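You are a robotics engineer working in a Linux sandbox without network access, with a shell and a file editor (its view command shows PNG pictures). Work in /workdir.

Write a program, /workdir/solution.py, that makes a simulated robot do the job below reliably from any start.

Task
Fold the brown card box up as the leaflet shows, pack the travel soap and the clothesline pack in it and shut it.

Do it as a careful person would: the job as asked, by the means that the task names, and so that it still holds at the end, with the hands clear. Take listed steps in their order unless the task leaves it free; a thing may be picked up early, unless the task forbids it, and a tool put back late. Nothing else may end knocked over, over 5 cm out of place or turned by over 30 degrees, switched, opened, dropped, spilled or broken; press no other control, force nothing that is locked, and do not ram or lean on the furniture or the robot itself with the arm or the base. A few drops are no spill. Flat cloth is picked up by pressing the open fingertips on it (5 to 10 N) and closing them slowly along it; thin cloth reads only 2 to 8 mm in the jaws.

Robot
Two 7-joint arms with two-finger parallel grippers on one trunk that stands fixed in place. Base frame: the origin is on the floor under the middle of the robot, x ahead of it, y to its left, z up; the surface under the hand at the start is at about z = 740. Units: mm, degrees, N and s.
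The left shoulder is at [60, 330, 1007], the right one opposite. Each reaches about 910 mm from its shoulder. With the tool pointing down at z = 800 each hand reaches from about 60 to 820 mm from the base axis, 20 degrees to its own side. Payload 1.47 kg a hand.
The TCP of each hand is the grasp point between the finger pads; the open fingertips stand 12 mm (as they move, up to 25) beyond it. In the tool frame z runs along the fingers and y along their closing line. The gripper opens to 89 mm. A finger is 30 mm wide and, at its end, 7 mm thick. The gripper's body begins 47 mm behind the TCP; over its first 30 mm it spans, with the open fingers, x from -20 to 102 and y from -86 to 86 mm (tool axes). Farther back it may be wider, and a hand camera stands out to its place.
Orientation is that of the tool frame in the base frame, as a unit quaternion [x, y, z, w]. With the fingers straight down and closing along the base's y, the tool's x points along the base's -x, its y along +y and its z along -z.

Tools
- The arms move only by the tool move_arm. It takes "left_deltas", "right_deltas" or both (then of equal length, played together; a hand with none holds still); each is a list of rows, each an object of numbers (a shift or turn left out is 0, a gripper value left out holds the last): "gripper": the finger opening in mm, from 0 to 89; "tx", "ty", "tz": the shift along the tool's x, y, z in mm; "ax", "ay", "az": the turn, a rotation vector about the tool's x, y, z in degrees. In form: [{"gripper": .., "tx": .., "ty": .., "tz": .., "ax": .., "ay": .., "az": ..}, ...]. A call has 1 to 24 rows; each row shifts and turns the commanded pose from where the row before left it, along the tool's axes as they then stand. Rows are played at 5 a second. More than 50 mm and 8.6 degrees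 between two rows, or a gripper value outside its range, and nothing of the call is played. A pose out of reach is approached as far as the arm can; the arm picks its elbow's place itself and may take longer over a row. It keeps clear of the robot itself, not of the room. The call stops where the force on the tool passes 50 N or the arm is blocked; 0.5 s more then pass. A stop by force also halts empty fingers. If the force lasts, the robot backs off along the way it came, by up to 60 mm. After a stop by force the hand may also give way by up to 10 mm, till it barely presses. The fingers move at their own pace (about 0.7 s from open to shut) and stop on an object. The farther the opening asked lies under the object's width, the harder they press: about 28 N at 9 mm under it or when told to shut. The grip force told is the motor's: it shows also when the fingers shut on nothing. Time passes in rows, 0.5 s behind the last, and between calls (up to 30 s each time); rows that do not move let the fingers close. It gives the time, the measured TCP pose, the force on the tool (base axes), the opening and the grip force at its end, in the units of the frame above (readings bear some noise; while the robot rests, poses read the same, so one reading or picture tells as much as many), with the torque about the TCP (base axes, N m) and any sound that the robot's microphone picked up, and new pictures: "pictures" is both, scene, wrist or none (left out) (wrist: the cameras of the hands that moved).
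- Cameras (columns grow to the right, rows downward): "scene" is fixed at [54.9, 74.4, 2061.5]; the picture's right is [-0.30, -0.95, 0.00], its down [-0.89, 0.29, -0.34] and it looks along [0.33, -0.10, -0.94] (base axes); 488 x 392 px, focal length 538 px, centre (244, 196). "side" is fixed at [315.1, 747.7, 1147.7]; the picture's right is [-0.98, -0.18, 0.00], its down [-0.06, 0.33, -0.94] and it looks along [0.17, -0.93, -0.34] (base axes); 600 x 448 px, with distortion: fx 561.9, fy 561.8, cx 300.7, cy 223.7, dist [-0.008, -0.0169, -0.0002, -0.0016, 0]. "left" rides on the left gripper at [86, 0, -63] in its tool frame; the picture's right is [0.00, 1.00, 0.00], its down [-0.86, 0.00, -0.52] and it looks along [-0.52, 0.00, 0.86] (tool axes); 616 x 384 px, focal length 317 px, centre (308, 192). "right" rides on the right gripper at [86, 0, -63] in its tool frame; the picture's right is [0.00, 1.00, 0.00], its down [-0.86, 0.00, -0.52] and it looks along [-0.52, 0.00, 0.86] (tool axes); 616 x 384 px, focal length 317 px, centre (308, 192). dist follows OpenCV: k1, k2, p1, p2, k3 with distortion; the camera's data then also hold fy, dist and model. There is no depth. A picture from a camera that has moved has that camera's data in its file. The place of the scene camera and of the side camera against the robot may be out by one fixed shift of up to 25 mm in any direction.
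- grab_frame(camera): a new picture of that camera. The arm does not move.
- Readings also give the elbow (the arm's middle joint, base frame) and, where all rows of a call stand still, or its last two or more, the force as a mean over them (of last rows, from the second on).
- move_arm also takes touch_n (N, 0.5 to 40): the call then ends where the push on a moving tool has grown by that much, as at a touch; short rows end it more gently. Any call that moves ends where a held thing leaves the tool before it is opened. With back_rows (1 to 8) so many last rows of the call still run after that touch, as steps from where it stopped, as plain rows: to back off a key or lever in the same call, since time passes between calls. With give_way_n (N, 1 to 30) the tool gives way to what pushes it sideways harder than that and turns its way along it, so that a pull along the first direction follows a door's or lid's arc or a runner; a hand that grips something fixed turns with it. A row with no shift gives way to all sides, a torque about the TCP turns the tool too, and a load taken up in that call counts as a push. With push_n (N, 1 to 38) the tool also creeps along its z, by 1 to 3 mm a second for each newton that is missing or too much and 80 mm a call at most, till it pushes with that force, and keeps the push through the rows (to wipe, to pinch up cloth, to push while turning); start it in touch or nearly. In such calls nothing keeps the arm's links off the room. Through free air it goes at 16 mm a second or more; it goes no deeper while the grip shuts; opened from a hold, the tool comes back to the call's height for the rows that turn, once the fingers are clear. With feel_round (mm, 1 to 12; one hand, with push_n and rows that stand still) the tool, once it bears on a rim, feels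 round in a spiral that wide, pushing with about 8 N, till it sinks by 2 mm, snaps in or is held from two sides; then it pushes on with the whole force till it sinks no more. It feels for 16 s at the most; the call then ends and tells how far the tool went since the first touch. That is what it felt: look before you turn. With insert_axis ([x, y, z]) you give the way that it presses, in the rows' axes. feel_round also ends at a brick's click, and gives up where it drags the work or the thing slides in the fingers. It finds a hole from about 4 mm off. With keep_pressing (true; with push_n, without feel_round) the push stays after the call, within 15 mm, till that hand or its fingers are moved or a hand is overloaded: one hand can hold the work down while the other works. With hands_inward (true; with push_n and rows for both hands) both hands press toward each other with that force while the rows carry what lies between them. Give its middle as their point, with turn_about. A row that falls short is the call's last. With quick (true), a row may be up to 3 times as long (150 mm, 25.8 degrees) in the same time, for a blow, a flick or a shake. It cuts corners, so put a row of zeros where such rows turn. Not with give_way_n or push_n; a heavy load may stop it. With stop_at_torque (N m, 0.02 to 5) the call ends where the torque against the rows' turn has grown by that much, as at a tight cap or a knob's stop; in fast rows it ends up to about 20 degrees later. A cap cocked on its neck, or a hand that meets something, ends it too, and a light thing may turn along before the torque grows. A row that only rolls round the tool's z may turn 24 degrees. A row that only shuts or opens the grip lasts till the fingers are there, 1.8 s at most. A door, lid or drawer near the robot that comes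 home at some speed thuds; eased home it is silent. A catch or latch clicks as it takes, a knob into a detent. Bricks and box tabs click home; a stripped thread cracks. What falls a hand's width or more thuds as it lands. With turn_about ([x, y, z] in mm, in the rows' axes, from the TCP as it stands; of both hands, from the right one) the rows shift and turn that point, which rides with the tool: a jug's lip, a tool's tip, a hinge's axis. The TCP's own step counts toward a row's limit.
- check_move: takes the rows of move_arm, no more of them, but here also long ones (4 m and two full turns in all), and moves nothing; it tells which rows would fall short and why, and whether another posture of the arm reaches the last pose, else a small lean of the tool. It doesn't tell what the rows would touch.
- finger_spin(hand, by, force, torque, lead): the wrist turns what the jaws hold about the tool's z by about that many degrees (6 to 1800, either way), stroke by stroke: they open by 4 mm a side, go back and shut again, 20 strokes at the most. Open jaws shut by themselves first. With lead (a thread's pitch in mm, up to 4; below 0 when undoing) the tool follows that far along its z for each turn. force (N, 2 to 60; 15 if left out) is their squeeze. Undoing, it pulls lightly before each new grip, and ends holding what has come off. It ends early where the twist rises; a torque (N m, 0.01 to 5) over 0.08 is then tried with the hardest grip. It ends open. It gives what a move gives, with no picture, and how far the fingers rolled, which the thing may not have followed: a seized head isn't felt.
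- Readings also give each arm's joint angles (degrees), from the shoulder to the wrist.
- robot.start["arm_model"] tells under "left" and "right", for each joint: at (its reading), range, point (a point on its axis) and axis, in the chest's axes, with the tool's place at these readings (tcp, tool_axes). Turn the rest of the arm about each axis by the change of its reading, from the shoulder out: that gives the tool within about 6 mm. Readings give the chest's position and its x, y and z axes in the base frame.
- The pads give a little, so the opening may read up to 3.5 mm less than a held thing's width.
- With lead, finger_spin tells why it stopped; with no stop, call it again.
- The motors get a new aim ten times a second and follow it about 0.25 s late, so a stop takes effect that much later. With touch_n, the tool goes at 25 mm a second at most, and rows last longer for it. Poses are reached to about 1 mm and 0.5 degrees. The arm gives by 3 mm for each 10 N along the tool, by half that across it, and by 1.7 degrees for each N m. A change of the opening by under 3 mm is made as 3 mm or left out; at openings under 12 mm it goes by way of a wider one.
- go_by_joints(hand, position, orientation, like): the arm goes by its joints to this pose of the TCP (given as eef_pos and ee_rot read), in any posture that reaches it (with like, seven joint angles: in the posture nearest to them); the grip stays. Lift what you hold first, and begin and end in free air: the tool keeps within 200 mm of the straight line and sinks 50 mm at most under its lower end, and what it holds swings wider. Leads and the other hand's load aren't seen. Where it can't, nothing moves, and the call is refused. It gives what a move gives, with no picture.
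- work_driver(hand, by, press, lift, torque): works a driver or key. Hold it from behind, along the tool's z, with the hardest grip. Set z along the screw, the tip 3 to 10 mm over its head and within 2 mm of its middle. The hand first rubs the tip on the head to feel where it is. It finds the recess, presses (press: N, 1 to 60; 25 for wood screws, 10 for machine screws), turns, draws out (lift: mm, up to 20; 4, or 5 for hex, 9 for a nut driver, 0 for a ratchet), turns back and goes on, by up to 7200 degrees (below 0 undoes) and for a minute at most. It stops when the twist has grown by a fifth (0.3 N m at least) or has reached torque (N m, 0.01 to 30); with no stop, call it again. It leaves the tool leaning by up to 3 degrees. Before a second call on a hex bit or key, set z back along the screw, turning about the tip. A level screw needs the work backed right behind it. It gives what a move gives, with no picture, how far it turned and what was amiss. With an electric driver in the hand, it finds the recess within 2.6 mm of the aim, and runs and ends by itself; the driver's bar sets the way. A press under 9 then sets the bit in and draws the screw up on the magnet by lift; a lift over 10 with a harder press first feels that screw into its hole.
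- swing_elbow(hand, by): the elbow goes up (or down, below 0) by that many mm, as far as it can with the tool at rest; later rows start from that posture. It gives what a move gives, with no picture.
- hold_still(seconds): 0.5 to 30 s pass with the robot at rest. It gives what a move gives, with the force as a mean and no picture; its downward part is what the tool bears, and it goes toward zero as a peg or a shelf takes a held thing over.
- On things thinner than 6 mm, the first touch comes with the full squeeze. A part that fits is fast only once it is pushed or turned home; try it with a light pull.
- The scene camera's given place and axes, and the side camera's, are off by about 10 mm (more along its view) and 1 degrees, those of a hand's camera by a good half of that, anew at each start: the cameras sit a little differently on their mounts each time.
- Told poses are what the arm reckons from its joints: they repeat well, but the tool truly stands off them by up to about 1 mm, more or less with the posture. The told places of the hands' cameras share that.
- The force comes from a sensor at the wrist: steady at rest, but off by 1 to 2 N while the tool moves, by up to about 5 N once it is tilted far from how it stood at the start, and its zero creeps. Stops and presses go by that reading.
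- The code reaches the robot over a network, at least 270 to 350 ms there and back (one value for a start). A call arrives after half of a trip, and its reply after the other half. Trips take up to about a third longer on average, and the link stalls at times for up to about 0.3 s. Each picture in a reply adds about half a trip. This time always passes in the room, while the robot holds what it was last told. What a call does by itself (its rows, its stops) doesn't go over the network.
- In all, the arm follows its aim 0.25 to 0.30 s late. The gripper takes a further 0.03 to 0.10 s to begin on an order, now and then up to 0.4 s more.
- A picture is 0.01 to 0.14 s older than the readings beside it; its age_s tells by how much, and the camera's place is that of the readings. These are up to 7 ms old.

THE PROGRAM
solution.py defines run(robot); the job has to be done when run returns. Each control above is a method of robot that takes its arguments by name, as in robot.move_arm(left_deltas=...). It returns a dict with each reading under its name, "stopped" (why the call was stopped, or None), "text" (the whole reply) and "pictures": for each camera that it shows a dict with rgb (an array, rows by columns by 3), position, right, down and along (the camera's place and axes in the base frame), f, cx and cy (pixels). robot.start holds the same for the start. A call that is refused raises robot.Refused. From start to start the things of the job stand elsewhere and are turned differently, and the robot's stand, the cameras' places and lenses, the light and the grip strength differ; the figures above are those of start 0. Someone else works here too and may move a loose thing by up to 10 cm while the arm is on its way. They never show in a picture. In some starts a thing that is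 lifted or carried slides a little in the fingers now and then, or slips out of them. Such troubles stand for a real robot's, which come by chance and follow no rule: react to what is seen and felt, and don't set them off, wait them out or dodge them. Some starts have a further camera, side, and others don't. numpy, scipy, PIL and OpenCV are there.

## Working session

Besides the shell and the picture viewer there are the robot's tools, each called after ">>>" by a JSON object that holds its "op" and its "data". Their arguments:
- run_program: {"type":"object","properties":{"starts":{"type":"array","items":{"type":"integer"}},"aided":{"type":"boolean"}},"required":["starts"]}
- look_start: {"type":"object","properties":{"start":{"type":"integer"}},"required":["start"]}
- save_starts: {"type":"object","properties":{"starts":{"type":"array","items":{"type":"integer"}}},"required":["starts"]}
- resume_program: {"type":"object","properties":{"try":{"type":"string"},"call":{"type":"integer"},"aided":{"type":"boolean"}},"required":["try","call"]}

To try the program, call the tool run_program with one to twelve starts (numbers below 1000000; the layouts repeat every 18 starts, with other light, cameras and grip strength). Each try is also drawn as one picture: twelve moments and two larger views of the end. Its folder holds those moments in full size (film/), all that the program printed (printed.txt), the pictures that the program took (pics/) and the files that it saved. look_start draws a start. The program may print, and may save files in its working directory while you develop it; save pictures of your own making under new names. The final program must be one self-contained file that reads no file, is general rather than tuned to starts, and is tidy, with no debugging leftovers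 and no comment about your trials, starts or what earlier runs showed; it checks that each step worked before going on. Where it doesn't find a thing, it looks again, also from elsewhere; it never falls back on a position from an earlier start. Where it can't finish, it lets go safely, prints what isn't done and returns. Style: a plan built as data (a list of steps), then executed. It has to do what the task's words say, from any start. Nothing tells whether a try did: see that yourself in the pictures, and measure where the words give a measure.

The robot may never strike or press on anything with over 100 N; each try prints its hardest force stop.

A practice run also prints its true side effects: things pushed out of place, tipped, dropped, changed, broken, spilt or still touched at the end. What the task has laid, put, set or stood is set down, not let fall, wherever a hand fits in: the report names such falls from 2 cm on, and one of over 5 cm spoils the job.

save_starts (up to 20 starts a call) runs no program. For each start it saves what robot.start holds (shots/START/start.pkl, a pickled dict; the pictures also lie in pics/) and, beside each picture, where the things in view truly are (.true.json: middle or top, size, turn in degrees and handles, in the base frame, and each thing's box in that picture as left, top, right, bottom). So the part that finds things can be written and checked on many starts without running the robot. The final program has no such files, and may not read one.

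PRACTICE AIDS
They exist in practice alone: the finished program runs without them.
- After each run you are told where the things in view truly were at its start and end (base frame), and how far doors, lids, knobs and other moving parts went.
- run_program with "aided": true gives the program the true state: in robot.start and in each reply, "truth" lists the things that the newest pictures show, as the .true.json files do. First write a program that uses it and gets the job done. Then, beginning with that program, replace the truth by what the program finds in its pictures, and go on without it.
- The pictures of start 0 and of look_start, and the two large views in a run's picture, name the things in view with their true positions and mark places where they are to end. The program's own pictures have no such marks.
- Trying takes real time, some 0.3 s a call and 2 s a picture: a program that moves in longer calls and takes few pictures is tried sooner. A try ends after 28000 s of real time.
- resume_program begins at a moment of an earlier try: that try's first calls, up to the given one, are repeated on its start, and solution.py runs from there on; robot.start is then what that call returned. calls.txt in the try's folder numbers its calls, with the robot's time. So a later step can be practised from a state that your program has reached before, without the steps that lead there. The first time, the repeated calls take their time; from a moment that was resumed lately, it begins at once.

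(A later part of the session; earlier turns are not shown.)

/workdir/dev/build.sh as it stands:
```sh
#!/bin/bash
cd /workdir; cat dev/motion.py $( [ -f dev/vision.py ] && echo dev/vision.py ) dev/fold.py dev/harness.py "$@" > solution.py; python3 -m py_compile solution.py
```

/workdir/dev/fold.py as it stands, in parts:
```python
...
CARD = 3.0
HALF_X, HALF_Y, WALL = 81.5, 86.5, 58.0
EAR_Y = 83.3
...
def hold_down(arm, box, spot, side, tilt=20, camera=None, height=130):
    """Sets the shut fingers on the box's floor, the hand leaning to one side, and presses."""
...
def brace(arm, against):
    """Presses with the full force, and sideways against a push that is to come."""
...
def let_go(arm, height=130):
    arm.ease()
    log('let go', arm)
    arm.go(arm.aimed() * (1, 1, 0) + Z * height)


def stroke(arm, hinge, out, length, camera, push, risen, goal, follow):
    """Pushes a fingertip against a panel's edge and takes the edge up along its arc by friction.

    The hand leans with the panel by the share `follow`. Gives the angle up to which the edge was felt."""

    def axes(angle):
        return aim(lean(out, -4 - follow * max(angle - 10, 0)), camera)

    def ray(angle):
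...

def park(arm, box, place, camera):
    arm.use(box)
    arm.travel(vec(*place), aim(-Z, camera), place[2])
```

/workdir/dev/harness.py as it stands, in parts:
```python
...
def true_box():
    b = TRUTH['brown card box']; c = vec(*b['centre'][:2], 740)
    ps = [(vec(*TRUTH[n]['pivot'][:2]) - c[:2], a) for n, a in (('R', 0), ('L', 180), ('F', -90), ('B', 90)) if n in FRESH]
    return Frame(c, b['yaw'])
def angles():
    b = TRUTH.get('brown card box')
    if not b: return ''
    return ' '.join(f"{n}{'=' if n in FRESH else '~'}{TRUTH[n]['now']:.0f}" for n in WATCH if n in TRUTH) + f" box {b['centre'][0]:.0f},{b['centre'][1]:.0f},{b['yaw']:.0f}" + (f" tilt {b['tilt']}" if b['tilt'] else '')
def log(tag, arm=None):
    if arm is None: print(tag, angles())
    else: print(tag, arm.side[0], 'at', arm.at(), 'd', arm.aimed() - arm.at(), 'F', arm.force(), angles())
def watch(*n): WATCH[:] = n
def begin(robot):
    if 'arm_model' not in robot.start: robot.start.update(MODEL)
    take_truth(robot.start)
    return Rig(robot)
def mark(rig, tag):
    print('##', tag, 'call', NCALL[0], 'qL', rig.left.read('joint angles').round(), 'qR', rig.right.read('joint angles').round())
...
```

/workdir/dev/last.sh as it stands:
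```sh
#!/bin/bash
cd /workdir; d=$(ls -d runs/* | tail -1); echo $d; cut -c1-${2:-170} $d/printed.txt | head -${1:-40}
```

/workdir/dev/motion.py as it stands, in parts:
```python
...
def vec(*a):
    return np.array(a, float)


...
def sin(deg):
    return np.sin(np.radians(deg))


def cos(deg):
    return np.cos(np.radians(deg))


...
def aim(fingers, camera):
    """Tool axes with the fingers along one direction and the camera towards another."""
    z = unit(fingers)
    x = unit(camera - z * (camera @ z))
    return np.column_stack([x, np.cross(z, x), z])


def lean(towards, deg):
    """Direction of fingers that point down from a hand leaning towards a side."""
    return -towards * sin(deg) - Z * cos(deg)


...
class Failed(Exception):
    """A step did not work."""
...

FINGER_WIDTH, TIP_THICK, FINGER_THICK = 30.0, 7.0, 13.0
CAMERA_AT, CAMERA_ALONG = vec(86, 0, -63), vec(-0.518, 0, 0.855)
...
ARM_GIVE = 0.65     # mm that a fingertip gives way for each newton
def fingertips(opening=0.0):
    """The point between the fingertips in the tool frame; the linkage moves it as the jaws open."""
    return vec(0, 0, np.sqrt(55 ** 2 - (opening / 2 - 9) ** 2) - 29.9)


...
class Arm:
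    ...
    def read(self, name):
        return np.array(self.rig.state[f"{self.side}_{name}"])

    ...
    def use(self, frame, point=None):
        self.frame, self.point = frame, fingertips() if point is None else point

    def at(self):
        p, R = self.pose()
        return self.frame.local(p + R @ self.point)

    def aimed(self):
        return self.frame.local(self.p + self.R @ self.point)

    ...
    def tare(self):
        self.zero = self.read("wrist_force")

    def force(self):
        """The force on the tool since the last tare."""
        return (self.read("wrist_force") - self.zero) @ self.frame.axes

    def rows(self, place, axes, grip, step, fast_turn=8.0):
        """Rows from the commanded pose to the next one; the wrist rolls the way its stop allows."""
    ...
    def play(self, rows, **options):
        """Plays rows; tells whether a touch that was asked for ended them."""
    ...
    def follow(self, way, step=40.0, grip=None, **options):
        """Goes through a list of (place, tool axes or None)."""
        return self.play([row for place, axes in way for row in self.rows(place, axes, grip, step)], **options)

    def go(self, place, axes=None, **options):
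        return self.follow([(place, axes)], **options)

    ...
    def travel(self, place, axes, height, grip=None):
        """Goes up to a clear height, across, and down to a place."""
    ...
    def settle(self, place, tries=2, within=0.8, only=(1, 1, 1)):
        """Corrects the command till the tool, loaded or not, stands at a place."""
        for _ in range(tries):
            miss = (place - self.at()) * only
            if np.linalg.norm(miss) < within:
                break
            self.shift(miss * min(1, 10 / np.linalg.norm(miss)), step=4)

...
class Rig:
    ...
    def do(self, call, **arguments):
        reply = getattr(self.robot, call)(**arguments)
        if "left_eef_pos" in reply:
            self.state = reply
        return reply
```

>>> {"op": "resume_program", "data": {"try": "015_start14", "call": 63, "aided": true}}

```text
start 14: the program ran to its end; ended at 282 s after 51 calls; force stops 0; side effects: kit box is still touched; picture: runs/017_start14/film.png
truly, at the start (base frame, mm): brown card box middle [523.0, -153.0, 741.0], turned 172.0 degrees; travel soap middle [465.0, 140.0, 753.0], turned -90.0 degrees; brown card box inside top [523.0, -155.0, 743.0], turned 172.0 degrees; clothesline pack middle [555.0, 140.0, 753.0], turned -90.0 degrees; blue goods tray middle [510.0, 140.0, 746.0], turned -90.0 degrees; brown card box right side middle [414.0, -138.0, 741.0], turned to -0.0 degrees (shut 90.0, open 0.0); brown card box right back ear middle [398.0, -249.0, 741.0], turned to 0.0 degrees (shut 90.0, open 0.0); brown card box back wall middle [507.0, -268.0, 741.0], turned to -0.0 degrees (shut 90.0, open 0.0); brown card box right front ear middle [430.0, -26.0, 741.0], turned to -0.0 degrees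 (shut 90.0, open 0.0); brown card box right lid wing middle [392.0, -367.0, 741.0], turned to 0.0 degrees (shut 90.0, open 0.0); brown card box inner wall middle [548.0, 25.0, 741.0], turned to -0.0 degrees (shut 90.0, open 0.0); brown card box front wall middle [539.0, -39.0, 741.0], turned to -0.0 degrees (shut 90.0, open 0.0); brown card box lid middle [492.0, -377.0, 741.0], turned to 0.0 degrees (shut 90.0, open 0.0); brown card box wall top middle [544.0, -7.0, 741.0], turned to -0.0 degrees (shut 90.0, open 0.0); brown card box left side middle [633.0, -169.0, 741.0], turned to -0.0 degrees (shut 90.0, open 0.0); brown card box left back ear middle [617.0, -280.0, 741.0], turned to 0.0 degrees (shut 90.0, open 0.0)
truly, at the end (base frame, mm): brown card box middle [525.0, -154.0, 741.0], turned 172.0 degrees; travel soap middle [465.0, 140.0, 753.0], turned -90.0 degrees; brown card box inside top [525.0, -156.0, 743.0], turned 172.0 degrees; clothesline pack middle [555.0, 140.0, 753.0], turned -90.0 degrees; brown card box left back ear middle [605.0, -275.0, 771.0], turned to -32.3 degrees (shut 90.0, open 0.0); brown card box front wall middle [541.0, -40.0, 742.0], turned to 0.0 degrees (shut 90.0, open 0.0); brown card box left side middle [605.0, -166.0, 771.0], turned to 90.6 degrees (shut 90.0, open 0.0); brown card box right side middle [428.0, -140.0, 765.0], turned to 55.2 degrees (shut 90.0, open 0.0); brown card box wall top middle [546.0, -8.0, 742.0], turned to -0.0 degrees (shut 90.0, open 0.0); brown card box left front ear middle [636.0, -61.0, 771.0], turned to -32.4 degrees (shut 90.0, open 0.0); brown card box right front ear middle [444.0, -29.0, 765.0], turned to 0.0 degrees (shut 90.0, open 0.0); brown card box inner wall middle [551.0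, 24.0, 742.0], turned to -0.0 degrees (shut 90.0, open 0.0); brown card box back wall middle [508.0, -269.0, 741.0], turned to 0.0 degrees (shut 90.0, open 0.0); box leaflet middle [831.0, -214.0, 873.0], turned -86.0 degrees; brown card box right back ear middle [411.0, -252.0, 765.0], turned to 0.0 degrees (shut 90.0, open 0.0); brown card box left lid wing middle [590.0, -396.0, 742.0], turned to 0.0 degrees (shut 90.0, open 0.0)
truly, parts that move: brown card box right side turns from 90 (shut) to 0 (open) degrees: -0 at the start, -0 to 76.2 on the way, 55.2 at the end; brown card box right back ear turns from 90 (shut) to 0 (open) degrees: 0 at the start, 0 to 0 on the way, 0 at the end; brown card box back wall turns from 90 (shut) to 0 (open) degrees: -0 at the start, -0 to -0 on the way, 0 at the end; brown card box right front ear turns from 90 (shut) to 0 (open) degrees: -0 at the start, -0 to -0 on the way, 0 at the end; brown card box right lid wing turns from 90 (shut) to 0 (open) degrees: 0 at the start, 0 to 0 on the way, 0 at the end; brown card box inner wall turns from 90 (shut) to 0 (open) degrees: -0 at the start, -0 to -0 on the way, -0 at the end; brown card box front wall turns from 90 (shut) to 0 (open) degrees: -0 at the start, -0 to -0 on the way, 0 at the end; brown card box lid turns from 90 (shut) to 0 (open) degrees: 0 at the start, 0 to 0 on the way, -0 at the end
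rest r at [-130.8   58.2   48.8] d [-0.7 -0.2 -0.3] F [ 0.8 -0.2 -0.7] L=53 lb=0 lf=0 box 523,-154,172
at 107 r at [-68.   57.9  50.2] d [ 0.1 -0.2 -0.8] F [-1.9  0.1  2.1] L=105 lb=0 lf=0 box 523,-154,172
    rest 0 L=57 lb=0 lf=0 box 5 -> L=57 lb=0 lf=0 box 523,-154,172
at 107 r at [-68.4  58.6  50.5] d [ 0.4 -0.6  0.2] F [-2.8 -0.6 -0.9] L=105 lb=0 lf=0 box 523,-154,172
    rest 20 L=61 lb=0 lf=0 box 5 -> L=61 lb=0 lf=0 box 524,-154,172
at 120 r at [-57.6  58.2  45.7] d [-0.7 -1.3 -0.6] F [-0.9  0.4  1.9] L=118 lb=0 lf=0 box 524,-154,172
    rest 0 L=67 lb=0 lf=0 box 5 -> L=67 lb=0 lf=0 box 524,-154,172
at 133 r at [-47.4  57.1  39. ] d [-2.2 -0.  -0.6] F [-0.9  0.3  2.2] L=131 lb=0 lf=0 box 524,-154,172
    rest 0 L=74 lb=0 lf=0 box 5 -> L=74 lb=0 lf=0 box 524,-154,172
at 133 r at [-47.5  57.4  39.7] d [-2.  -0.5 -0.8] F [-0.1  0.9  1.8] L=131 lb=0 lf=0 box 524,-154,172
    rest 0 L=76 lb=0 lf=0 box 5 -> L=76 lb=0 lf=0 box 524,-154,172
at 133 r at [-48.1  57.6  40.1] d [-1.9  0.1 -1. ] F [-1.2 -0.7  1. ] L=130 lb=0 lf=0 box 524,-154,172
    rest 0 L=77 lb=0 lf=0 box 5 -> L=77 lb=0 lf=0 box 524,-154,172
at 141 r at [-42.4  58.   34.8] d [-1.5 -1.4 -3.9] F [-1.2  1.4  6.1] L=138 lb=-7 lf=-7 box 524,-154,172
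    rest 0 L=80 lb=-1 lf=-1 box -> L=80 lb=-1 lf=-1 box 524,-154,172
at 149 r at [-37.7  58.   29. ] d [ 0.  -1.6 -7.5] F [-1.2  3.2 11.6] L=146 lb=-26 lf=-26 box 524,-154,172
    rest 0 L=85 lb=-10 lf=-10 b -> L=85 lb=-10 lf=-10 box 524,-154,172
at 149 r at [-38.5  58.   29.4] d [-0.6 -2.1 -6.5] F [-1.5  3.1  9.1] L=146 lb=-26 lf=-26 box 524,-154,172
    rest 20 L=88 lb=-13 lf=-13 b -> L=88 lb=-13 lf=-13 box 525,-154,172
at 156 r at [-33.   58.3  20.1] d [-1.8 -1.8 -6.3] F [ 0.8  2.5 10.8] L=158 lb=-65 lf=-65 box 525,-154,172
    rest 0 L=91 lb=-32 lf=-32 b -> L=91 lb=-32 lf=-32 box 525,-154,172
```

```bash
cd /workdir
python3 - <<'EOF'
s = open('dev/motion.py').read()
s = s.replace("""        \"\"\"Goes through a list of (place, tool axes or None).\"\"\"
        return self.play([row for place, axes in way for row in self.rows(place, axes, grip, step)], **options)""",
"""        \"\"\"Goes through a list of (place, tool axes or None) or (place, tool axes or None, opening).\"\"\"
        return self.play([row for place, axes, *opening in way
                          for row in self.rows(place, axes, opening[0] if opening else grip, step)], **options)""")
s = s.replace("FINGER_WIDTH, TIP_THICK, FINGER_THICK = 30.0, 7.0, 13.0", "FINGER_WIDTH, TIP_THICK, TIP_LENGTH, FINGER_THICK = 30.0, 7.0, 10.5, 13.0")
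open('dev/motion.py','w').write(s)

s = open('dev/fold.py').read()
a = s.index('def stroke'); b = s.index('def park')
s = s[:a] + '''class Crease:
    """A level crease, and the panels beyond it as they turn up."""

    def __init__(self, at, out, lengths):
        self.at, self.out, self.lengths = vec(*at, CARD / 2), out, np.atleast_1d(lengths)

    def ray(self, angle):
        return self.out * cos(angle) + Z * sin(angle)

    def edge(self, angles, short=0.0):
        """The last panel's edge, or a place short of it, with the creases at these angles."""
        totals = np.cumsum(angles)
        return self.at + sum(n * self.ray(a) for n, a in zip(self.lengths, totals)) - short * self.ray(totals[-1])

    def back(self, angles, short):
        """A place on the last panel's outer face."""
        return self.edge(angles, short) + CARD / 2 * self.ray(np.sum(angles) - 90)


def flank(out, camera, thick=TIP_THICK):
    """The lower edge of the shut fingers' flank that faces the box."""
    return fingertips() + Y * np.sign(-out @ aim(-Z, camera)[:, 1]) * thick


def between(shapes, step):
    """Crease angles in small steps through a list of shapes."""
    shapes = np.array(shapes, float).reshape(len(shapes), -1)
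    return [a + (b - a) * part for a, b in zip(shapes, shapes[1:])
            for part in np.linspace(0, 1, int(np.ceil(np.abs(b - a).sum() / step)) + 1)[1:]]


def stroke(arm, crease, camera, shapes, pushes, leans):
    """Pushes a finger's flank against a panel's edge and takes the edge up through these shapes by friction.

    Gives the number of shapes at which the edge was felt."""
    out, shapes = crease.out, np.array(shapes, float).reshape(len(shapes), -1)
    foot = crease.edge(shapes[0]) * (1, 1, 0)
    catch = crease.edge(shapes[0]) - foot
    arm.go(foot + out * 10 + Z * 8, aim(lean(out, leans[0]), camera))
    arm.tare()
    arm.settle(foot + out * 10 + Z * 8, tries=1)
    depth = pushes[0] * ARM_GIVE + 1
    arm.follow([(foot + out * 8 - Z * 3, None), (foot - out * depth - Z * 3, None)], step=4)
    log('in', arm)
    offset = out * np.clip((arm.at() - foot) @ out, -5, 5) - catch
    for i in range(1, len(shapes)):
        steps = between(shapes[i - 1:i + 1], 5)
        tilts = np.linspace(leans[i - 1], leans[i], len(steps) + 1)[1:]
        arm.follow([(crease.edge(s, depth) + offset, aim(lean(out, t), camera)) for s, t in zip(steps, tilts)])
        felt = arm.force() @ crease.ray(shapes[i].sum())
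        log(f'arc {shapes[i]} N={felt:.1f}', arm)
        if np.linalg.norm(arm.force()) < 2:
            return i
        depth -= np.clip((felt - pushes[min(i + 1, len(pushes) - 1)]) * ARM_GIVE, -3, 3)
    return len(shapes)


def prise(arm, crease, camera, shapes, push=9.0):
    """Bends a flat panel far enough that its edge stays off the table."""
    clear = crease.edge(np.zeros(len(crease.lengths))) + crease.out * 18
    arm.use(arm.frame, flank(crease.out, camera))
    arm.travel(clear + Z * 25, aim(-Z, camera), 130, grip=0)
    for _ in range(4):
        leans = [-max(3, 0.9 * np.sum(s) - 3) for s in shapes]
        felt = stroke(arm, crease, camera, shapes, [push], leans)
        arm.go(clear * (1, 1, 0) + Z * arm.aimed()[2], aim(-Z, camera), step=8)
        log('off', arm)
        if felt >= len(shapes) - 1:
            return
    raise Failed("a panel could not be prised off the table")


def fold_panel(arm, crease, camera, over, seconds):
    """Folds a flat panel so far over that it springs back to stand upright."""
    out, length = crease.out, crease.lengths[0]
    prise(arm, crease, camera, [0, 10, 20, 32, 44])
    arm.use(arm.frame, flank(out, camera, FINGER_THICK))
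    if stroke(arm, crease, camera, [15, 30, 45, 60], [7, 7, 5, 3], [0] * 4) < 4:
        raise Failed("a panel slipped off the finger")
    arm.use(arm.frame, flank(out, camera))
    arc = [(crease.back(a, 7), None) for a in [[90]] + between([90, over], 10)]
    arm.follow(arc, step=8)
    log('over', arm)
    arm.rig.do("hold_still", seconds=seconds)
    arm.follow(arc[-2::-1] + [(crease.back([90], 7) + out * 30, None)], step=8)
    log('back', arm)


def fold_side(rig, box, sx):
    brace(rig.left, X * sx * 3)
    rig.right.use(box)
    fold_panel(rig.right, Crease((sx * HALF_X, 52), X * sx, WALL), Y, 148, 15)


def fold_ear(arm, box, sx, sy, over=152, seconds=5):
    hinge = vec(sx * HALF_X, sy * EAR_Y, 0)

    def place(angle, gap=0.0):
        along, normal = vec(-sx * sin(angle), sy * cos(angle), 0), vec(sx * cos(angle), sy * sin(angle), 0)
        corner = vec(sx * FINGER_THICK * np.clip((90 - angle) / 12, -1, 1), sy * FINGER_WIDTH / 2 * np.clip(angle / 12, 0, 1), 0)
        reach = np.interp(angle, [0, 12, 78, 102, 130], [38, 34, 50, 32, 44])
        return hinge + along * reach + normal * (CARD / 2 + gap) + corner + Z * np.interp(angle, [70, 110], [20, 10])

    arm.use(box)
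    arm.travel(place(0, 20), aim(-Z, Y * sy), 90, grip=0)
    arm.tare()
    arm.follow([(place(a), None) for a in np.linspace(0, over, 16)], step=12)
    log('ear', arm)
    arm.rig.do("hold_still", seconds=seconds)
    arm.follow([(place(a), None) for a in np.linspace(over, 60, 10)[1:]], step=12)
    arm.go(arm.aimed() * (1, 1, 0) + Z * 90)
    log('ear off', arm)


FRONT = (57.9, 6.8, 56.8)


def roll_front(rig, box):
    arm, camera = rig.left, -X
    crease = Crease((0, -HALF_Y), -Y, FRONT)
    brace(rig.right, -Y * 3)
    arm.use(box)
    prise(arm, crease, camera, [(0, 0, 0), (3, 5, 4), (5, 12, 8), (6, 23, 10), (6, 34, 11), (6, 44, 11)], push=8)
    mark(rig, 'prised')
    arm.use(box, flank(-Y, camera, FINGER_THICK))
    shapes = [(0, 16, 0), (6, 30, 5), (14, 40, 8), (28, 42, 8), (42, 42, 8)]
    if stroke(arm, crease, camera, shapes, [5, 5, 3, 1], [0] * 5) < 3:
        raise Failed("the front wall slipped off the finger")
    mark(rig, 'front half')


''' + s[b:]
open('dev/fold.py','w').write(s)
EOF
cat > dev/t1.py <<'EOF'
def run(robot):
    rig = begin(robot); L, R = rig.left, rig.right
    box = true_box()
    park(R, box, (60, 200, 200), Y)
    rig.do('grab_frame', camera='scene')
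    hold_down(L, box, (0, -40), -Y)
    watch('R', 'L')
    fold_side(rig, box, 1); mark(rig, 'side1')
    fold_side(rig, true_box(), -1); mark(rig, 'side2')
    watch('R', 'L', 'rb', 'lb', 'rf', 'lf')
    fold_ear(R, true_box(), -1, 1)
    fold_ear(R, true_box(), 1, 1)
    let_go(L)
    park(L, box, (0, -160, 150), -Y)
    rig.do('grab_frame', camera='scene')
    hold_down(R, true_box(), (0, 40), Y)
    fold_ear(L, true_box(), -1, -1)
    fold_ear(L, true_box(), 1, -1); mark(rig, 'ears')
    watch('R', 'L', 'rf', 'lf', 'F', 'T', 'I')
    roll_front(rig, true_box())
EOF
dev/build.sh dev/t1.py
```

```text
(no output)
```

>>> {"op": "run_program", "data": {"starts": [14], "aided": true}}

```text
start 14: the program crashed; ended at 69 s after 36 calls; force stops 0; side effects: kit box is still touched; picture: runs/018_start14/film.png
truly, at the start (base frame, mm): brown card box middle [523.0, -153.0, 741.0], turned 172.0 degrees; travel soap middle [465.0, 140.0, 753.0], turned -90.0 degrees; brown card box inside top [523.0, -155.0, 743.0], turned 172.0 degrees; clothesline pack middle [555.0, 140.0, 753.0], turned -90.0 degrees; blue goods tray middle [510.0, 140.0, 746.0], turned -90.0 degrees; brown card box right side middle [414.0, -138.0, 741.0], turned to -0.0 degrees (shut 90.0, open 0.0); brown card box right back ear middle [398.0, -249.0, 741.0], turned to 0.0 degrees (shut 90.0, open 0.0); brown card box back wall middle [507.0, -268.0, 741.0], turned to -0.0 degrees (shut 90.0, open 0.0); brown card box right front ear middle [430.0, -26.0, 741.0], turned to -0.0 degrees (shut 90.0, open 0.0); brown card box right lid wing middle [392.0, -367.0, 741.0], turned to 0.0 degrees (shut 90.0, open 0.0); brown card box inner wall middle [548.0,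 25.0, 741.0], turned to -0.0 degrees (shut 90.0, open 0.0); brown card box front wall middle [539.0, -39.0, 741.0], turned to -0.0 degrees (shut 90.0, open 0.0); brown card box lid middle [492.0, -377.0, 741.0], turned to 0.0 degrees (shut 90.0, open 0.0); brown card box wall top middle [544.0, -7.0, 741.0], turned to -0.0 degrees (shut 90.0, open 0.0); brown card box left side middle [633.0, -169.0, 741.0], turned to -0.0 degrees (shut 90.0, open 0.0); brown card box left back ear middle [617.0, -280.0, 741.0], turned to 0.0 degrees (shut 90.0, open 0.0)
truly, at the end (base frame, mm): brown card box middle [527.0, -154.0, 741.0], turned 173.0 degrees; travel soap middle [465.0, 140.0, 753.0], turned -90.0 degrees; brown card box inside top [527.0, -156.0, 743.0], turned 173.0 degrees; clothesline pack middle [555.0, 140.0, 753.0], turned -90.0 degrees; brown card box front wall middle [540.0, -39.0, 742.0], turned to 0.0 degrees (shut 90.0, open 0.0); brown card box right side middle [417.0, -141.0, 742.0], turned to 0.0 degrees (shut 90.0, open 0.0); brown card box right back ear middle [404.0, -253.0, 742.0], turned to 0.0 degrees (shut 90.0, open 0.0); brown card box wall top middle [544.0, -7.0, 742.0], turned to -0.0 degrees (shut 90.0, open 0.0); brown card box left side middle [637.0, -166.0, 742.0], turned to 0.0 degrees (shut 90.0, open 0.0); brown card box right front ear middle [430.0, -30.0, 742.0], turned to 0.0 degrees (shut 90.0, open 0.0); brown card box left front ear middle [649.0, -55.0, 742.0], turned to 0.0 degrees (shut 90.0, open 0.0); brown card box inner wall middle [547.0, 25.0, 742.0], turned to -0.0 degrees (shut 90.0, open 0.0); brown card box back wall middle [514.0, -269.0, 742.0], turned to 0.0 degrees (shut 90.0, open 0.0); brown card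 box left back ear middle [624.0, -278.0, 742.0], turned to 0.0 degrees (shut 90.0, open 0.0); brown card box right lid wing middle [402.0, -371.0, 742.0], turned to 0.0 degrees (shut 90.0, open 0.0); brown card box lid middle [501.0, -379.0, 742.0], turned to -0.0 degrees (shut 90.0, open 0.0)
truly, parts that move: brown card box right side turns from 90 (shut) to 0 (open) degrees: -0 at the start, -0 to 7.2 on the way, 0 at the end; brown card box right back ear turns from 90 (shut) to 0 (open) degrees: 0 at the start, 0 to 0 on the way, 0 at the end; brown card box back wall turns from 90 (shut) to 0 (open) degrees: -0 at the start, -0 to -0 on the way, 0 at the end; brown card box right front ear turns from 90 (shut) to 0 (open) degrees: -0 at the start, -0 to -0 on the way, 0 at the end; brown card box right lid wing turns from 90 (shut) to 0 (open) degrees: 0 at the start, 0 to 0 on the way, 0 at the end; brown card box inner wall turns from 90 (shut) to 0 (open) degrees: -0 at the start, -0 to -0 on the way, -0 at the end; brown card box front wall turns from 90 (shut) to 0 (open) degrees: -0 at the start, -0 to -0 on the way, 0 at the end; brown card box lid turns from 90 (shut) to 0 (open) degrees: 0 at the start, 0 to 0 on the way, -0 at the end
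.2   3.6] d [0. 0. 0.] F [-1.5  1.1 33.2]  box 524,-154,172
in r at [137.4  50.5  -1. ] d [-4.7  1.5 -2. ] F [11.7  0.7 11.6] R=-0 L=0 box 524,-154,172
arc [10.] N=8.1 r at [136.4  51.5   6.3] d [-6.6  0.5  2.6] F [ 8.4 -0.5 -0.5] R=7 L=0 box 525,-154,172
arc [20.] N=0.7 r at [127.5  51.5  16.8] d [-0.6  0.5  0.5] F [ 0.7 -0.1  0. ] R=0 L=0 box 525,-154,172
off r at [158.3  51.5  17.3] d [-0.8  0.5 -0. ] F [ 0.5 -0.3  0.1] R=0 L=0 box 525,-154,172
in r at [136.5  50.8  -1. ] d [-3.8  1.2 -2. ] F [8.9 0.2 8. ] R=-0 L=0 box 525,-154,172
arc [10.] N=8.5 r at [134.5  51.6   5.8] d [-5.6  0.4  3.1] F [ 8.7 -0.5 -0.3] R=7 L=0 box 526,-154,173
arc [20.] N=0.1 r at [126.9  51.8  16.7] d [-0.7  0.2  0.7] F [ 0.2 -0.1 -0.4] R=-0 L=0 box 526,-154,173
off r at [158.1  51.3  17.7] d [-0.6  0.7 -0.4] F [-0.   0.1 -0.3] R=0 L=0 box 526,-154,173
in r at [135.4  51.   -1. ] d [-2.8  1.  -2. ] F [8.1 0.5 7.8] R=-0 L=0 box 526,-154,173
arc [10.] N=8.9 r at [133.6  51.7   6.2] d [-5.8  0.3  2.7] F [ 9.1 -0.3 -0.8] R=7 L=0 box 526,-154,173
arc [20.] N=0.3 r at [124.6  51.6  17.2] d [0.7 0.4 0.3] F [ 0.2 -0.3  0.1] R=0 L=0 box 526,-154,173
off r at [157.3  51.8  17.8] d [ 0.2  0.2 -0.3] F [-0.   0.1 -0.6] R=0 L=0 box 526,-154,173
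in r at [134.8  51.   -0.9] d [-2.1  1.  -2.1] F [5.9 0.9 7.1] R=-0 L=0 box 526,-154,173
arc [10.] N=8.7 r at [133.   51.6   5.9] d [-5.8  0.4  3. ] F [ 8.9 -1.2  0. ] R=7 L=0 box 527,-154,173
arc [20.] N=-0.4 r at [124.3  51.5  17.8] d [ 0.4  0.5 -0.3] F [-0.4 -0.5 -0.1] R=0 L=0 box 527,-154,173
off r at [157.6  51.4  17.2] d [-0.1  0.6  0.2] F [ 0.1 -0.1  0.5] R=0 L=0 box 527,-154,173
Traceback (most recent call last):
  File "solution.py", line 487, in run
    fold_side(rig, box, 1); mark(rig, 'side1')
    ~~~~~~~~~^^^^^^^^^^^^^
  File "solution.py", line 394, in fold_side
    fold_panel(rig.right, Crease((sx * HALF_X, 52), X * sx, WALL), Y, 148, 15)
    ~~~~~~~~~~^^^^^^^^^^^^^^^^^^^^^^^^^^^^^^^^^^^^^^^^^^^^^^^^^^^^^^^^^^^^^^^^
  File "solution.py", line 378, in fold_panel
    prise(arm, crease, camera, [0, 10, 20, 32, 44])
    ~~~~~^^^^^^^^^^^^^^^^^^^^^^^^^^^^^^^^^^^^^^^^^^
  File "solution.py", line 372, in prise
    raise Failed("a panel could not be prised off the table")
<run_path>.Failed: a panel could not be prised off the table
```

```bash
cd /workdir && dev/last.sh 42 140 | grep -v brace
```

```text
runs/018_start14
in r at [137.4  50.5  -1. ] d [-4.7  1.5 -2. ] F [11.7  0.7 11.6] R=-0 L=0 box 524,-154,172
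arc [10.] N=8.1 r at [136.4  51.5   6.3] d [-6.6  0.5  2.6] F [ 8.4 -0.5 -0.5] R=7 L=0 box 525,-154,172
arc [20.] N=0.7 r at [127.5  51.5  16.8] d [-0.6  0.5  0.5] F [ 0.7 -0.1  0. ] R=0 L=0 box 525,-154,172
off r at [158.3  51.5  17.3] d [-0.8  0.5 -0. ] F [ 0.5 -0.3  0.1] R=0 L=0 box 525,-154,172
in r at [136.5  50.8  -1. ] d [-3.8  1.2 -2. ] F [8.9 0.2 8. ] R=-0 L=0 box 525,-154,172
arc [10.] N=8.5 r at [134.5  51.6   5.8] d [-5.6  0.4  3.1] F [ 8.7 -0.5 -0.3] R=7 L=0 box 526,-154,173
arc [20.] N=0.1 r at [126.9  51.8  16.7] d [-0.7  0.2  0.7] F [ 0.2 -0.1 -0.4] R=-0 L=0 box 526,-154,173
off r at [158.1  51.3  17.7] d [-0.6  0.7 -0.4] F [-0.   0.1 -0.3] R=0 L=0 box 526,-154,173
in r at [135.4  51.   -1. ] d [-2.8  1.  -2. ] F [8.1 0.5 7.8] R=-0 L=0 box 526,-154,173
arc [10.] N=8.9 r at [133.6  51.7   6.2] d [-5.8  0.3  2.7] F [ 9.1 -0.3 -0.8] R=7 L=0 box 526,-154,173
arc [20.] N=0.3 r at [124.6  51.6  17.2] d [0.7 0.4 0.3] F [ 0.2 -0.3  0.1] R=0 L=0 box 526,-154,173
off r at [157.3  51.8  17.8] d [ 0.2  0.2 -0.3] F [-0.   0.1 -0.6] R=0 L=0 box 526,-154,173
in r at [134.8  51.   -0.9] d [-2.1  1.  -2.1] F [5.9 0.9 7.1] R=-0 L=0 box 526,-154,173
arc [10.] N=8.7 r at [133.   51.6   5.9] d [-5.8  0.4  3. ] F [ 8.9 -1.2  0. ] R=7 L=0 box 527,-154,173
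arc [20.] N=-0.4 r at [124.3  51.5  17.8] d [ 0.4  0.5 -0.3] F [-0.4 -0.5 -0.1] R=0 L=0 box 527,-154,173
off r at [157.6  51.4  17.2] d [-0.1  0.6  0.2] F [ 0.1 -0.1  0.5] R=0 L=0 box 527,-154,173
Traceback (most recent call last):
  File "solution.py", line 487, in run
    fold_side(rig, box, 1); mark(rig, 'side1')
    ~~~~~~~~~^^^^^^^^^^^^^
  File "solution.py", line 394, in fold_side
    fold_panel(rig.right, Crease((sx * HALF_X, 52), X * sx, WALL), Y, 148, 15)
    ~~~~~~~~~~^^^^^^^^^^^^^^^^^^^^^^^^^^^^^^^^^^^^^^^^^^^^^^^^^^^^^^^^^^^^^^^^
  File "solution.py", line 378, in fold_panel
    prise(arm, crease, camera, [0, 10, 20, 32, 44])
    ~~~~~^^^^^^^^^^^^^^^^^^^^^^^^^^^^^^^^^^^^^^^^^^
  File "solution.py", line 372, in prise
    raise Failed("a panel could not be prised off the table")
<run_path>.Failed: a panel could not be prised off the table
```

```bash
cd /workdir && for d in runs/007* runs/008* runs/009*; do echo == $d; cut -c1-150 $d/printed.txt | head -24; done; sed -n 1,40p dev/e5.py
```

```text
== runs/007_start1
[ 36.8  18.4   2.  108.2  30.4  44.4 100.1]
[ 34.8  32.1   6.1 110.5  38.5  29.6  88.9]
   >> touch
 left cmd [ -0.9 -70.    9.6] at [ -0.9 -70.    9.6] F [-0.8 -0.6  0. ] w 60.0 {'right side': 0.0} ([469.0, -163.0, 742.0], 172.0, 0)
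 left cmd [ -0.9 -70.    4.6] at [ -1.3 -69.6   9.1] F [ 1.8 -2.4  8. ] w 60.8 {'right side': 0.0} ([469.0, -163.0, 742.0], 172.0, 0)
===== pad5
[  3.7 -22.5  23.3 158.8   9.5  38.2 116.5]
 right cmd [150.  50.  12.] at [148.8  49.9  12.5] F [-0.2  0.8  0.2] w 88.8 {'right side': 0.0} ([468.0, -163.0, 742.0], 172.0, 0)
   >> touch
 right cmd [149.   49.7   0.7] at [149.   49.7   0.7] F [-0.1  0.8  0.6] w 88.8 {'right side': 0.0} ([468.0, -163.0, 742.0], 172.0, 0)
 right cmd [145.   50.1   0.7] at [145.8  50.2   0.5] F [-0.4  0.6  0.3] w 88.8 {'right side': 0.0} ([468.0, -163.0, 742.0], 172.0, 0)
   >> touch
 right cmd [139.6  50.4   0.4] at [139.6  50.4   0.4] F [-0.1  0.5  0. ] w 88.8 {'right side': -0.0} ([469.0, -163.0, 742.0], 173.0, 0)
 right cmd [138.6  50.2   0.8] at [139.   50.3   0.5] F [0.2 0.5 0.3] w 88.8 {'right side': -0.0} ([469.0, -163.0, 742.0], 173.0, 0)
2 right cmd [138.5  50.2   2.8] at [138.9  50.4   2.9] F [-0.2  0.5  0.1] w 88.8 {'right side': 0.1} ([470.0, -163.0, 742.0], 173.0, 0)
4 right cmd [138.4  50.2   4.8] at [139.   50.5   4.9] F [-0.2  0.7  0.3] w 88.8 {'right side': 0.1} ([470.0, -163.0, 742.0], 173.0, 0)
6 right cmd [138.3  50.2   6.8] at [138.7  50.5   6.9] F [-0.5  0.4 -0.1] w 88.8 {'right side': 0.1} ([470.0, -163.0, 742.0], 173.0, 0)
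10 right cmd [137.7  50.2  10.7] at [137.6  50.4  10.4] F [-0.2  0.4  0.1] w 88.8 {'right side': 0.1} ([470.0, -163.0, 742.0], 173.0, 0)
15 right cmd [136.6  50.2  15.6] at [136.7  50.3  15.3] F [-0.1  0.7  0.2] w 88.8 {'right side': 0.1} ([470.0, -163.0, 742.0], 173.0, 0)
off right cmd [160.1  50.2  15.2] at [160.7  50.6  15.5] F [0.  0.5 0.2] w 88.8 {'right side': 0.1} ([470.0, -163.0, 742.0], 173.0, 0)
===== pad20
[  4.6 -35.5  31.7 169.8  10.5  26.1 122.9]
 right cmd [150.  50.  12.] at [150.2  50.2  11.5] F [-0.1  1.4  0.4] w 88.8 {'right side': 0.1} ([470.0, -163.0, 742.0], 173.0, 0)
   >> touch
== runs/008_start14
   >> touch
 l cmd [ -5.5 -50.5   4.2] at [ -5.5 -50.5   4.2] F [-0.  -0.7  1.3] w 69.9 [] [523.0, -153.0, 741.0] 172.0 0
 l cmd [ -5.  -50.    1.2] at [ -5.8 -50.    3.7] F [ 0.5 -2.1  4.7] w 70.5 [] [524.0, -154.0, 741.0] 172.0 0
 l cmd [ -5.  -50.   -1.8] at [ -6.  -49.9   3.4] F [ 1.6 -2.5  7.5] w 70.8 [] [524.0, -154.0, 741.0] 172.0 0
 l cmd [ -5.  -50.   -4.8] at [ -6.7 -49.9   2.9] F [ 3.5 -3.8 12.1] w 71.7 [] [524.0, -154.0, 741.0] 172.0 0
   >> touch
 r cmd [148.6  39.1  -0.3] at [148.6  39.1  -0.3] F [-0.3 -0.3  0.3] w 88.8 [] [524.0, -154.0, 741.0] 172.0 0
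 r cmd [143.  40.   0.] at [143.3  40.7   0. ] F [ 0.3  0.1 -0.3] w 88.8 [] [524.0, -154.0, 741.0] 172.0 0
   >> touch
 r cmd [136.5  40.4   1.9] at [136.5  40.4   1.9] F [0.7 0.5 2.3] w 88.8 [] [525.0, -154.0, 741.0] 172.0 0
0.5 r cmd [136.  40.   0.] at [137.4  40.5   1.3] F [2.8 1.2 6.8] w 89.1 [-0.0, 0.0, 0.0] [525.0, -154.0, 742.0] 172.0 0
1 r cmd [135.5  40.    0. ] at [137.1  40.3   1.4] F [2.5 1.5 6.2] w 89.1 [-0.0, 0.0, 0.0] [525.0, -154.0, 742.0] 172.0 0
1.5 r cmd [135.  40.   0.] at [136.2  40.2   1.7] F [3.  0.2 6.6] w 88.8 [-0.0, 0.0, 0.0] [525.0, -154.0, 742.0] 172.0 0
2 r cmd [134.5  40.    0. ] at [136.2  40.2   1.7] F [2.7 0.3 6.5] w 88.8 [-0.0, 0.0, 0.0] [525.0, -154.0, 742.0] 172.0 0
2 r cmd [134.5  40.    1.9] at [135.5  40.3   2.1] F [ 2.5 -0.3  4. ] w 88.8 [-0.0, 0.0, 0.0] [526.0, -154.0, 742.0] 172.0 0
4 r cmd [134.4  40.    3.7] at [135.3  40.1   2.7] F [ 0.2 -0.2 -0.2] w 88.8 [-0.0, 0.0, 0.0] [526.0, -154.0, 742.0] 172.0 0
6 r cmd [134.3  40.    5.6] at [134.3  39.8   3.8] F [-0.1 -0.2 -0.1] w 88.8 [-0.0, 0.0, 0.0] [526.0, -154.0, 742.0] 172.0 0
10 r cmd [133.7  40.    9.2] at [134.3  40.2   7.6] F [-0.1 -0.  -0.3] w 88.8 [-0.0, 0.0, 0.0] [526.0, -154.0, 742.0] 172.0 0
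15 r cmd [132.7  40.   13.7] at [133.4  40.2  12.7] F [-0.  -0.7 -0.5] w 88.8 [-0.0, 0.0, 0.0] [526.0, -154.0, 742.0] 172.0 0
20 r cmd [131.3  40.   18.2] at [131.1  40.5  16.4] F [ 0.4 -0.4 -0.1] w 88.8 [-0.0, 0.0, 0.0] [526.0, -154.0, 742.0] 172.0 0
30 r cmd [127.4  40.   26.5] at [128.1  40.7  25.1] F [ 0.1  0.  -0.6] w 88.8 [-0.0, 0.0, 0.0] [526.0, -154.0, 742.0] 172.0 0
off r cmd [150.  40.  30.] at [150.8  41.1  28.7] F [ 0.2 -0.4 -0.4] w 88.8 [0.0, 0.0, 0.0] [526.0, -154.0, 742.0] 172.0 0
== runs/009_start14
 l cmd [ -5. -40. -12.] at [ -7.8 -39.7   2.7] F [ 6.4 -5.5 22. ] w 72.9 [] [524.0, -154.0, 741.0] 172.0 0
===== pad3
   >> touch
down r cmd [146.   30.   -2.7] at [147.7  30.1  -0.8] F [ 4.5 -0.1  6.8] w 88.8 [] [523.0, -155.0, 741.0] 172.0 0
in r cmd [138.   30.   -2.7] at [140.9  30.1  -0.7] F [5.7 0.8 7.5] w 89.1 [-0.0] [523.0, -155.0, 741.0] 172.0 0
in r cmd [134.   30.   -2.7] at [135.7  30.9  -0.4] F [5.8 0.4 5.9] w 89.1 [-0.0] [528.0, -155.0, 741.0] 172.0 0
2 r cmd [133.7  30.    1.8] at [134.1  31.1   1.2] F [ 2.5  0.4 -0.7] w 88.8 [1.5] [529.0, -155.0, 742.0] 173.0 0
5 r cmd [133.2  30.    4.8] at [133.1  30.8   3.7] F [ 2.5  0.9 -1.7] w 88.8 [3.9] [530.0, -155.0, 742.0] 173.0 0
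9 r cmd [132.5  30.    8.8] at [132.   30.6   8.7] F [ 0.  -0.2 -0.8] w 88.8 [0.6] [530.0, -155.0, 741.0] 173.0 0
off r cmd [150.  30.  10.] at [148.8  30.3  10.3] F [ 0.5 -0.1 -0.3] w 88.8 [0.6] [530.0, -155.0, 741.0] 173.0 0
===== pad12
   >> touch
down r cmd [146.  30.  -2.] at [147.6  30.3   0.1] F [2.5 2.  6.4] w 89.1 [] [530.0, -155.0, 741.0] 173.0 0
in r cmd [138.  30.  -2.] at [141.8  29.5   0.3] F [ 6.5  1.1 10. ] w 89.1 [0.6] [530.0, -155.0, 742.0] 173.0 0
in r cmd [134.  30.  -2.] at [137.8  29.1   0.2] F [ 6.3 -0.   9.3] w 89.1 [0.4] [532.0, -156.0, 742.0] 173.0 0
2 r cmd [133.7  30.    2.5] at [132.9  29.8   2.6] F [ 0.7 -0.2 -0.2] w 88.8 [0.6] [536.0, -157.0, 741.0] 173.0 0
5 r cmd [133.2  30.    5.5] at [133.   29.9   5.5] F [ 0.2 -0.7 -0.3] w 88.8 [0.6] [536.0, -157.0, 741.0] 173.0 0
9 r cmd [132.5  30.    9.5] at [131.6  29.9   9.7] F [-0.2 -0.   0.1] w 88.8 [0.6] [536.0, -157.0, 741.0] 173.0 0
off r cmd [150.  30.  10.] at [149.8  30.2  10.5] F [-0.1 -0.3  0.1] w 88.8 [0.6] [536.0, -157.0, 742.0] 173.0 0
===== out0
   >> touch
down r cmd [146.   30.   -3.4] at [147.3  29.9  -1. ] F [2.9 1.7 6.2] w 0.0 [] [536.0, -157.0, 742.0] 173.0 0
in r cmd [138.   30.   -3.4] at [139.4  29.7  -1. ] F [4.1 0.2 6.5] w 0.0 [0.6] [536.0, -157.0, 742.0] 173.0 0
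in r cmd [134.   30.   -3.4] at [135.3  29.5  -0.8] F [ 4.5 -0.3  5.8] w 0.0 [0.4] [540.0, -158.0, 742.0] 173.0 0
def run(robot):
    b = Ex(robot); b.frame()
    N = ('right side',)
    tl = V(12, 0, tipz(70))
    b.go('right', b.W(150, 200, 250))
    b.to('left', (-5, -40, 150), tl, tool((0, sind(20), -cosd(20)), (0, -1, 0)), 70)
    b.to('left', (-5, -40, 15), tl)
    b.to('left', (-5, -40, -12), tl, step=3); b.show('left', tl)
    y0 = 30
    for name, R, g, tip in (
        ('pad3', tool((-sind(3), 0, -cosd(3)), (0, 1, 0)), 89, V(0, 44.5, tipz(89))),
        ('pad12', tool((-sind(12), 0, -cosd(12)), (0, 1, 0)), 89, V(0, 44.5, tipz(89))),
        ('out0', tool((0, 0, -1), (0, 1, 0)), 0, V(0, -7, tipz(0))),
        ('out-10', tool((sind(10), 0, -cosd(10)), (0, 1, 0)), 0, V(0, -7, tipz(0))),
        ('out+5', tool((-sind(5), 0, -cosd(5)), (0, 1, 0)), 0, V(0, -7, tipz(0))),
        ):
        print('=====', name); b.frame()
        b.to('right', (150, y0, 60), tip, R, g)
        b.to('right', (148, y0, 8), tip)
        if name == 'pad3': b.grab('right')
        b.to('right', (148, y0, -5), tip, touch_n=2, step=1)
        z0 = b.at('right', tip)[2]
        b.to('right', (146, y0, z0-2.5), tip, step=1); b.show('right', tip, 'down')
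        b.to('right', (138, y0, z0-2.5), tip, step=1); b.show('right', tip, 'in', N)
        b.to('right', (134, y0, z0-2.5), tip, step=1); b.show('right', tip, 'in', N)
        for dz in (2, 5, 9):
            b.to('right', (134-dz/6, y0, z0+dz), tip, step=1); b.show('right', tip, dz, N)
        b.to('right', (150, y0, 10), tip); b.show('right', tip, 'off', N)
```

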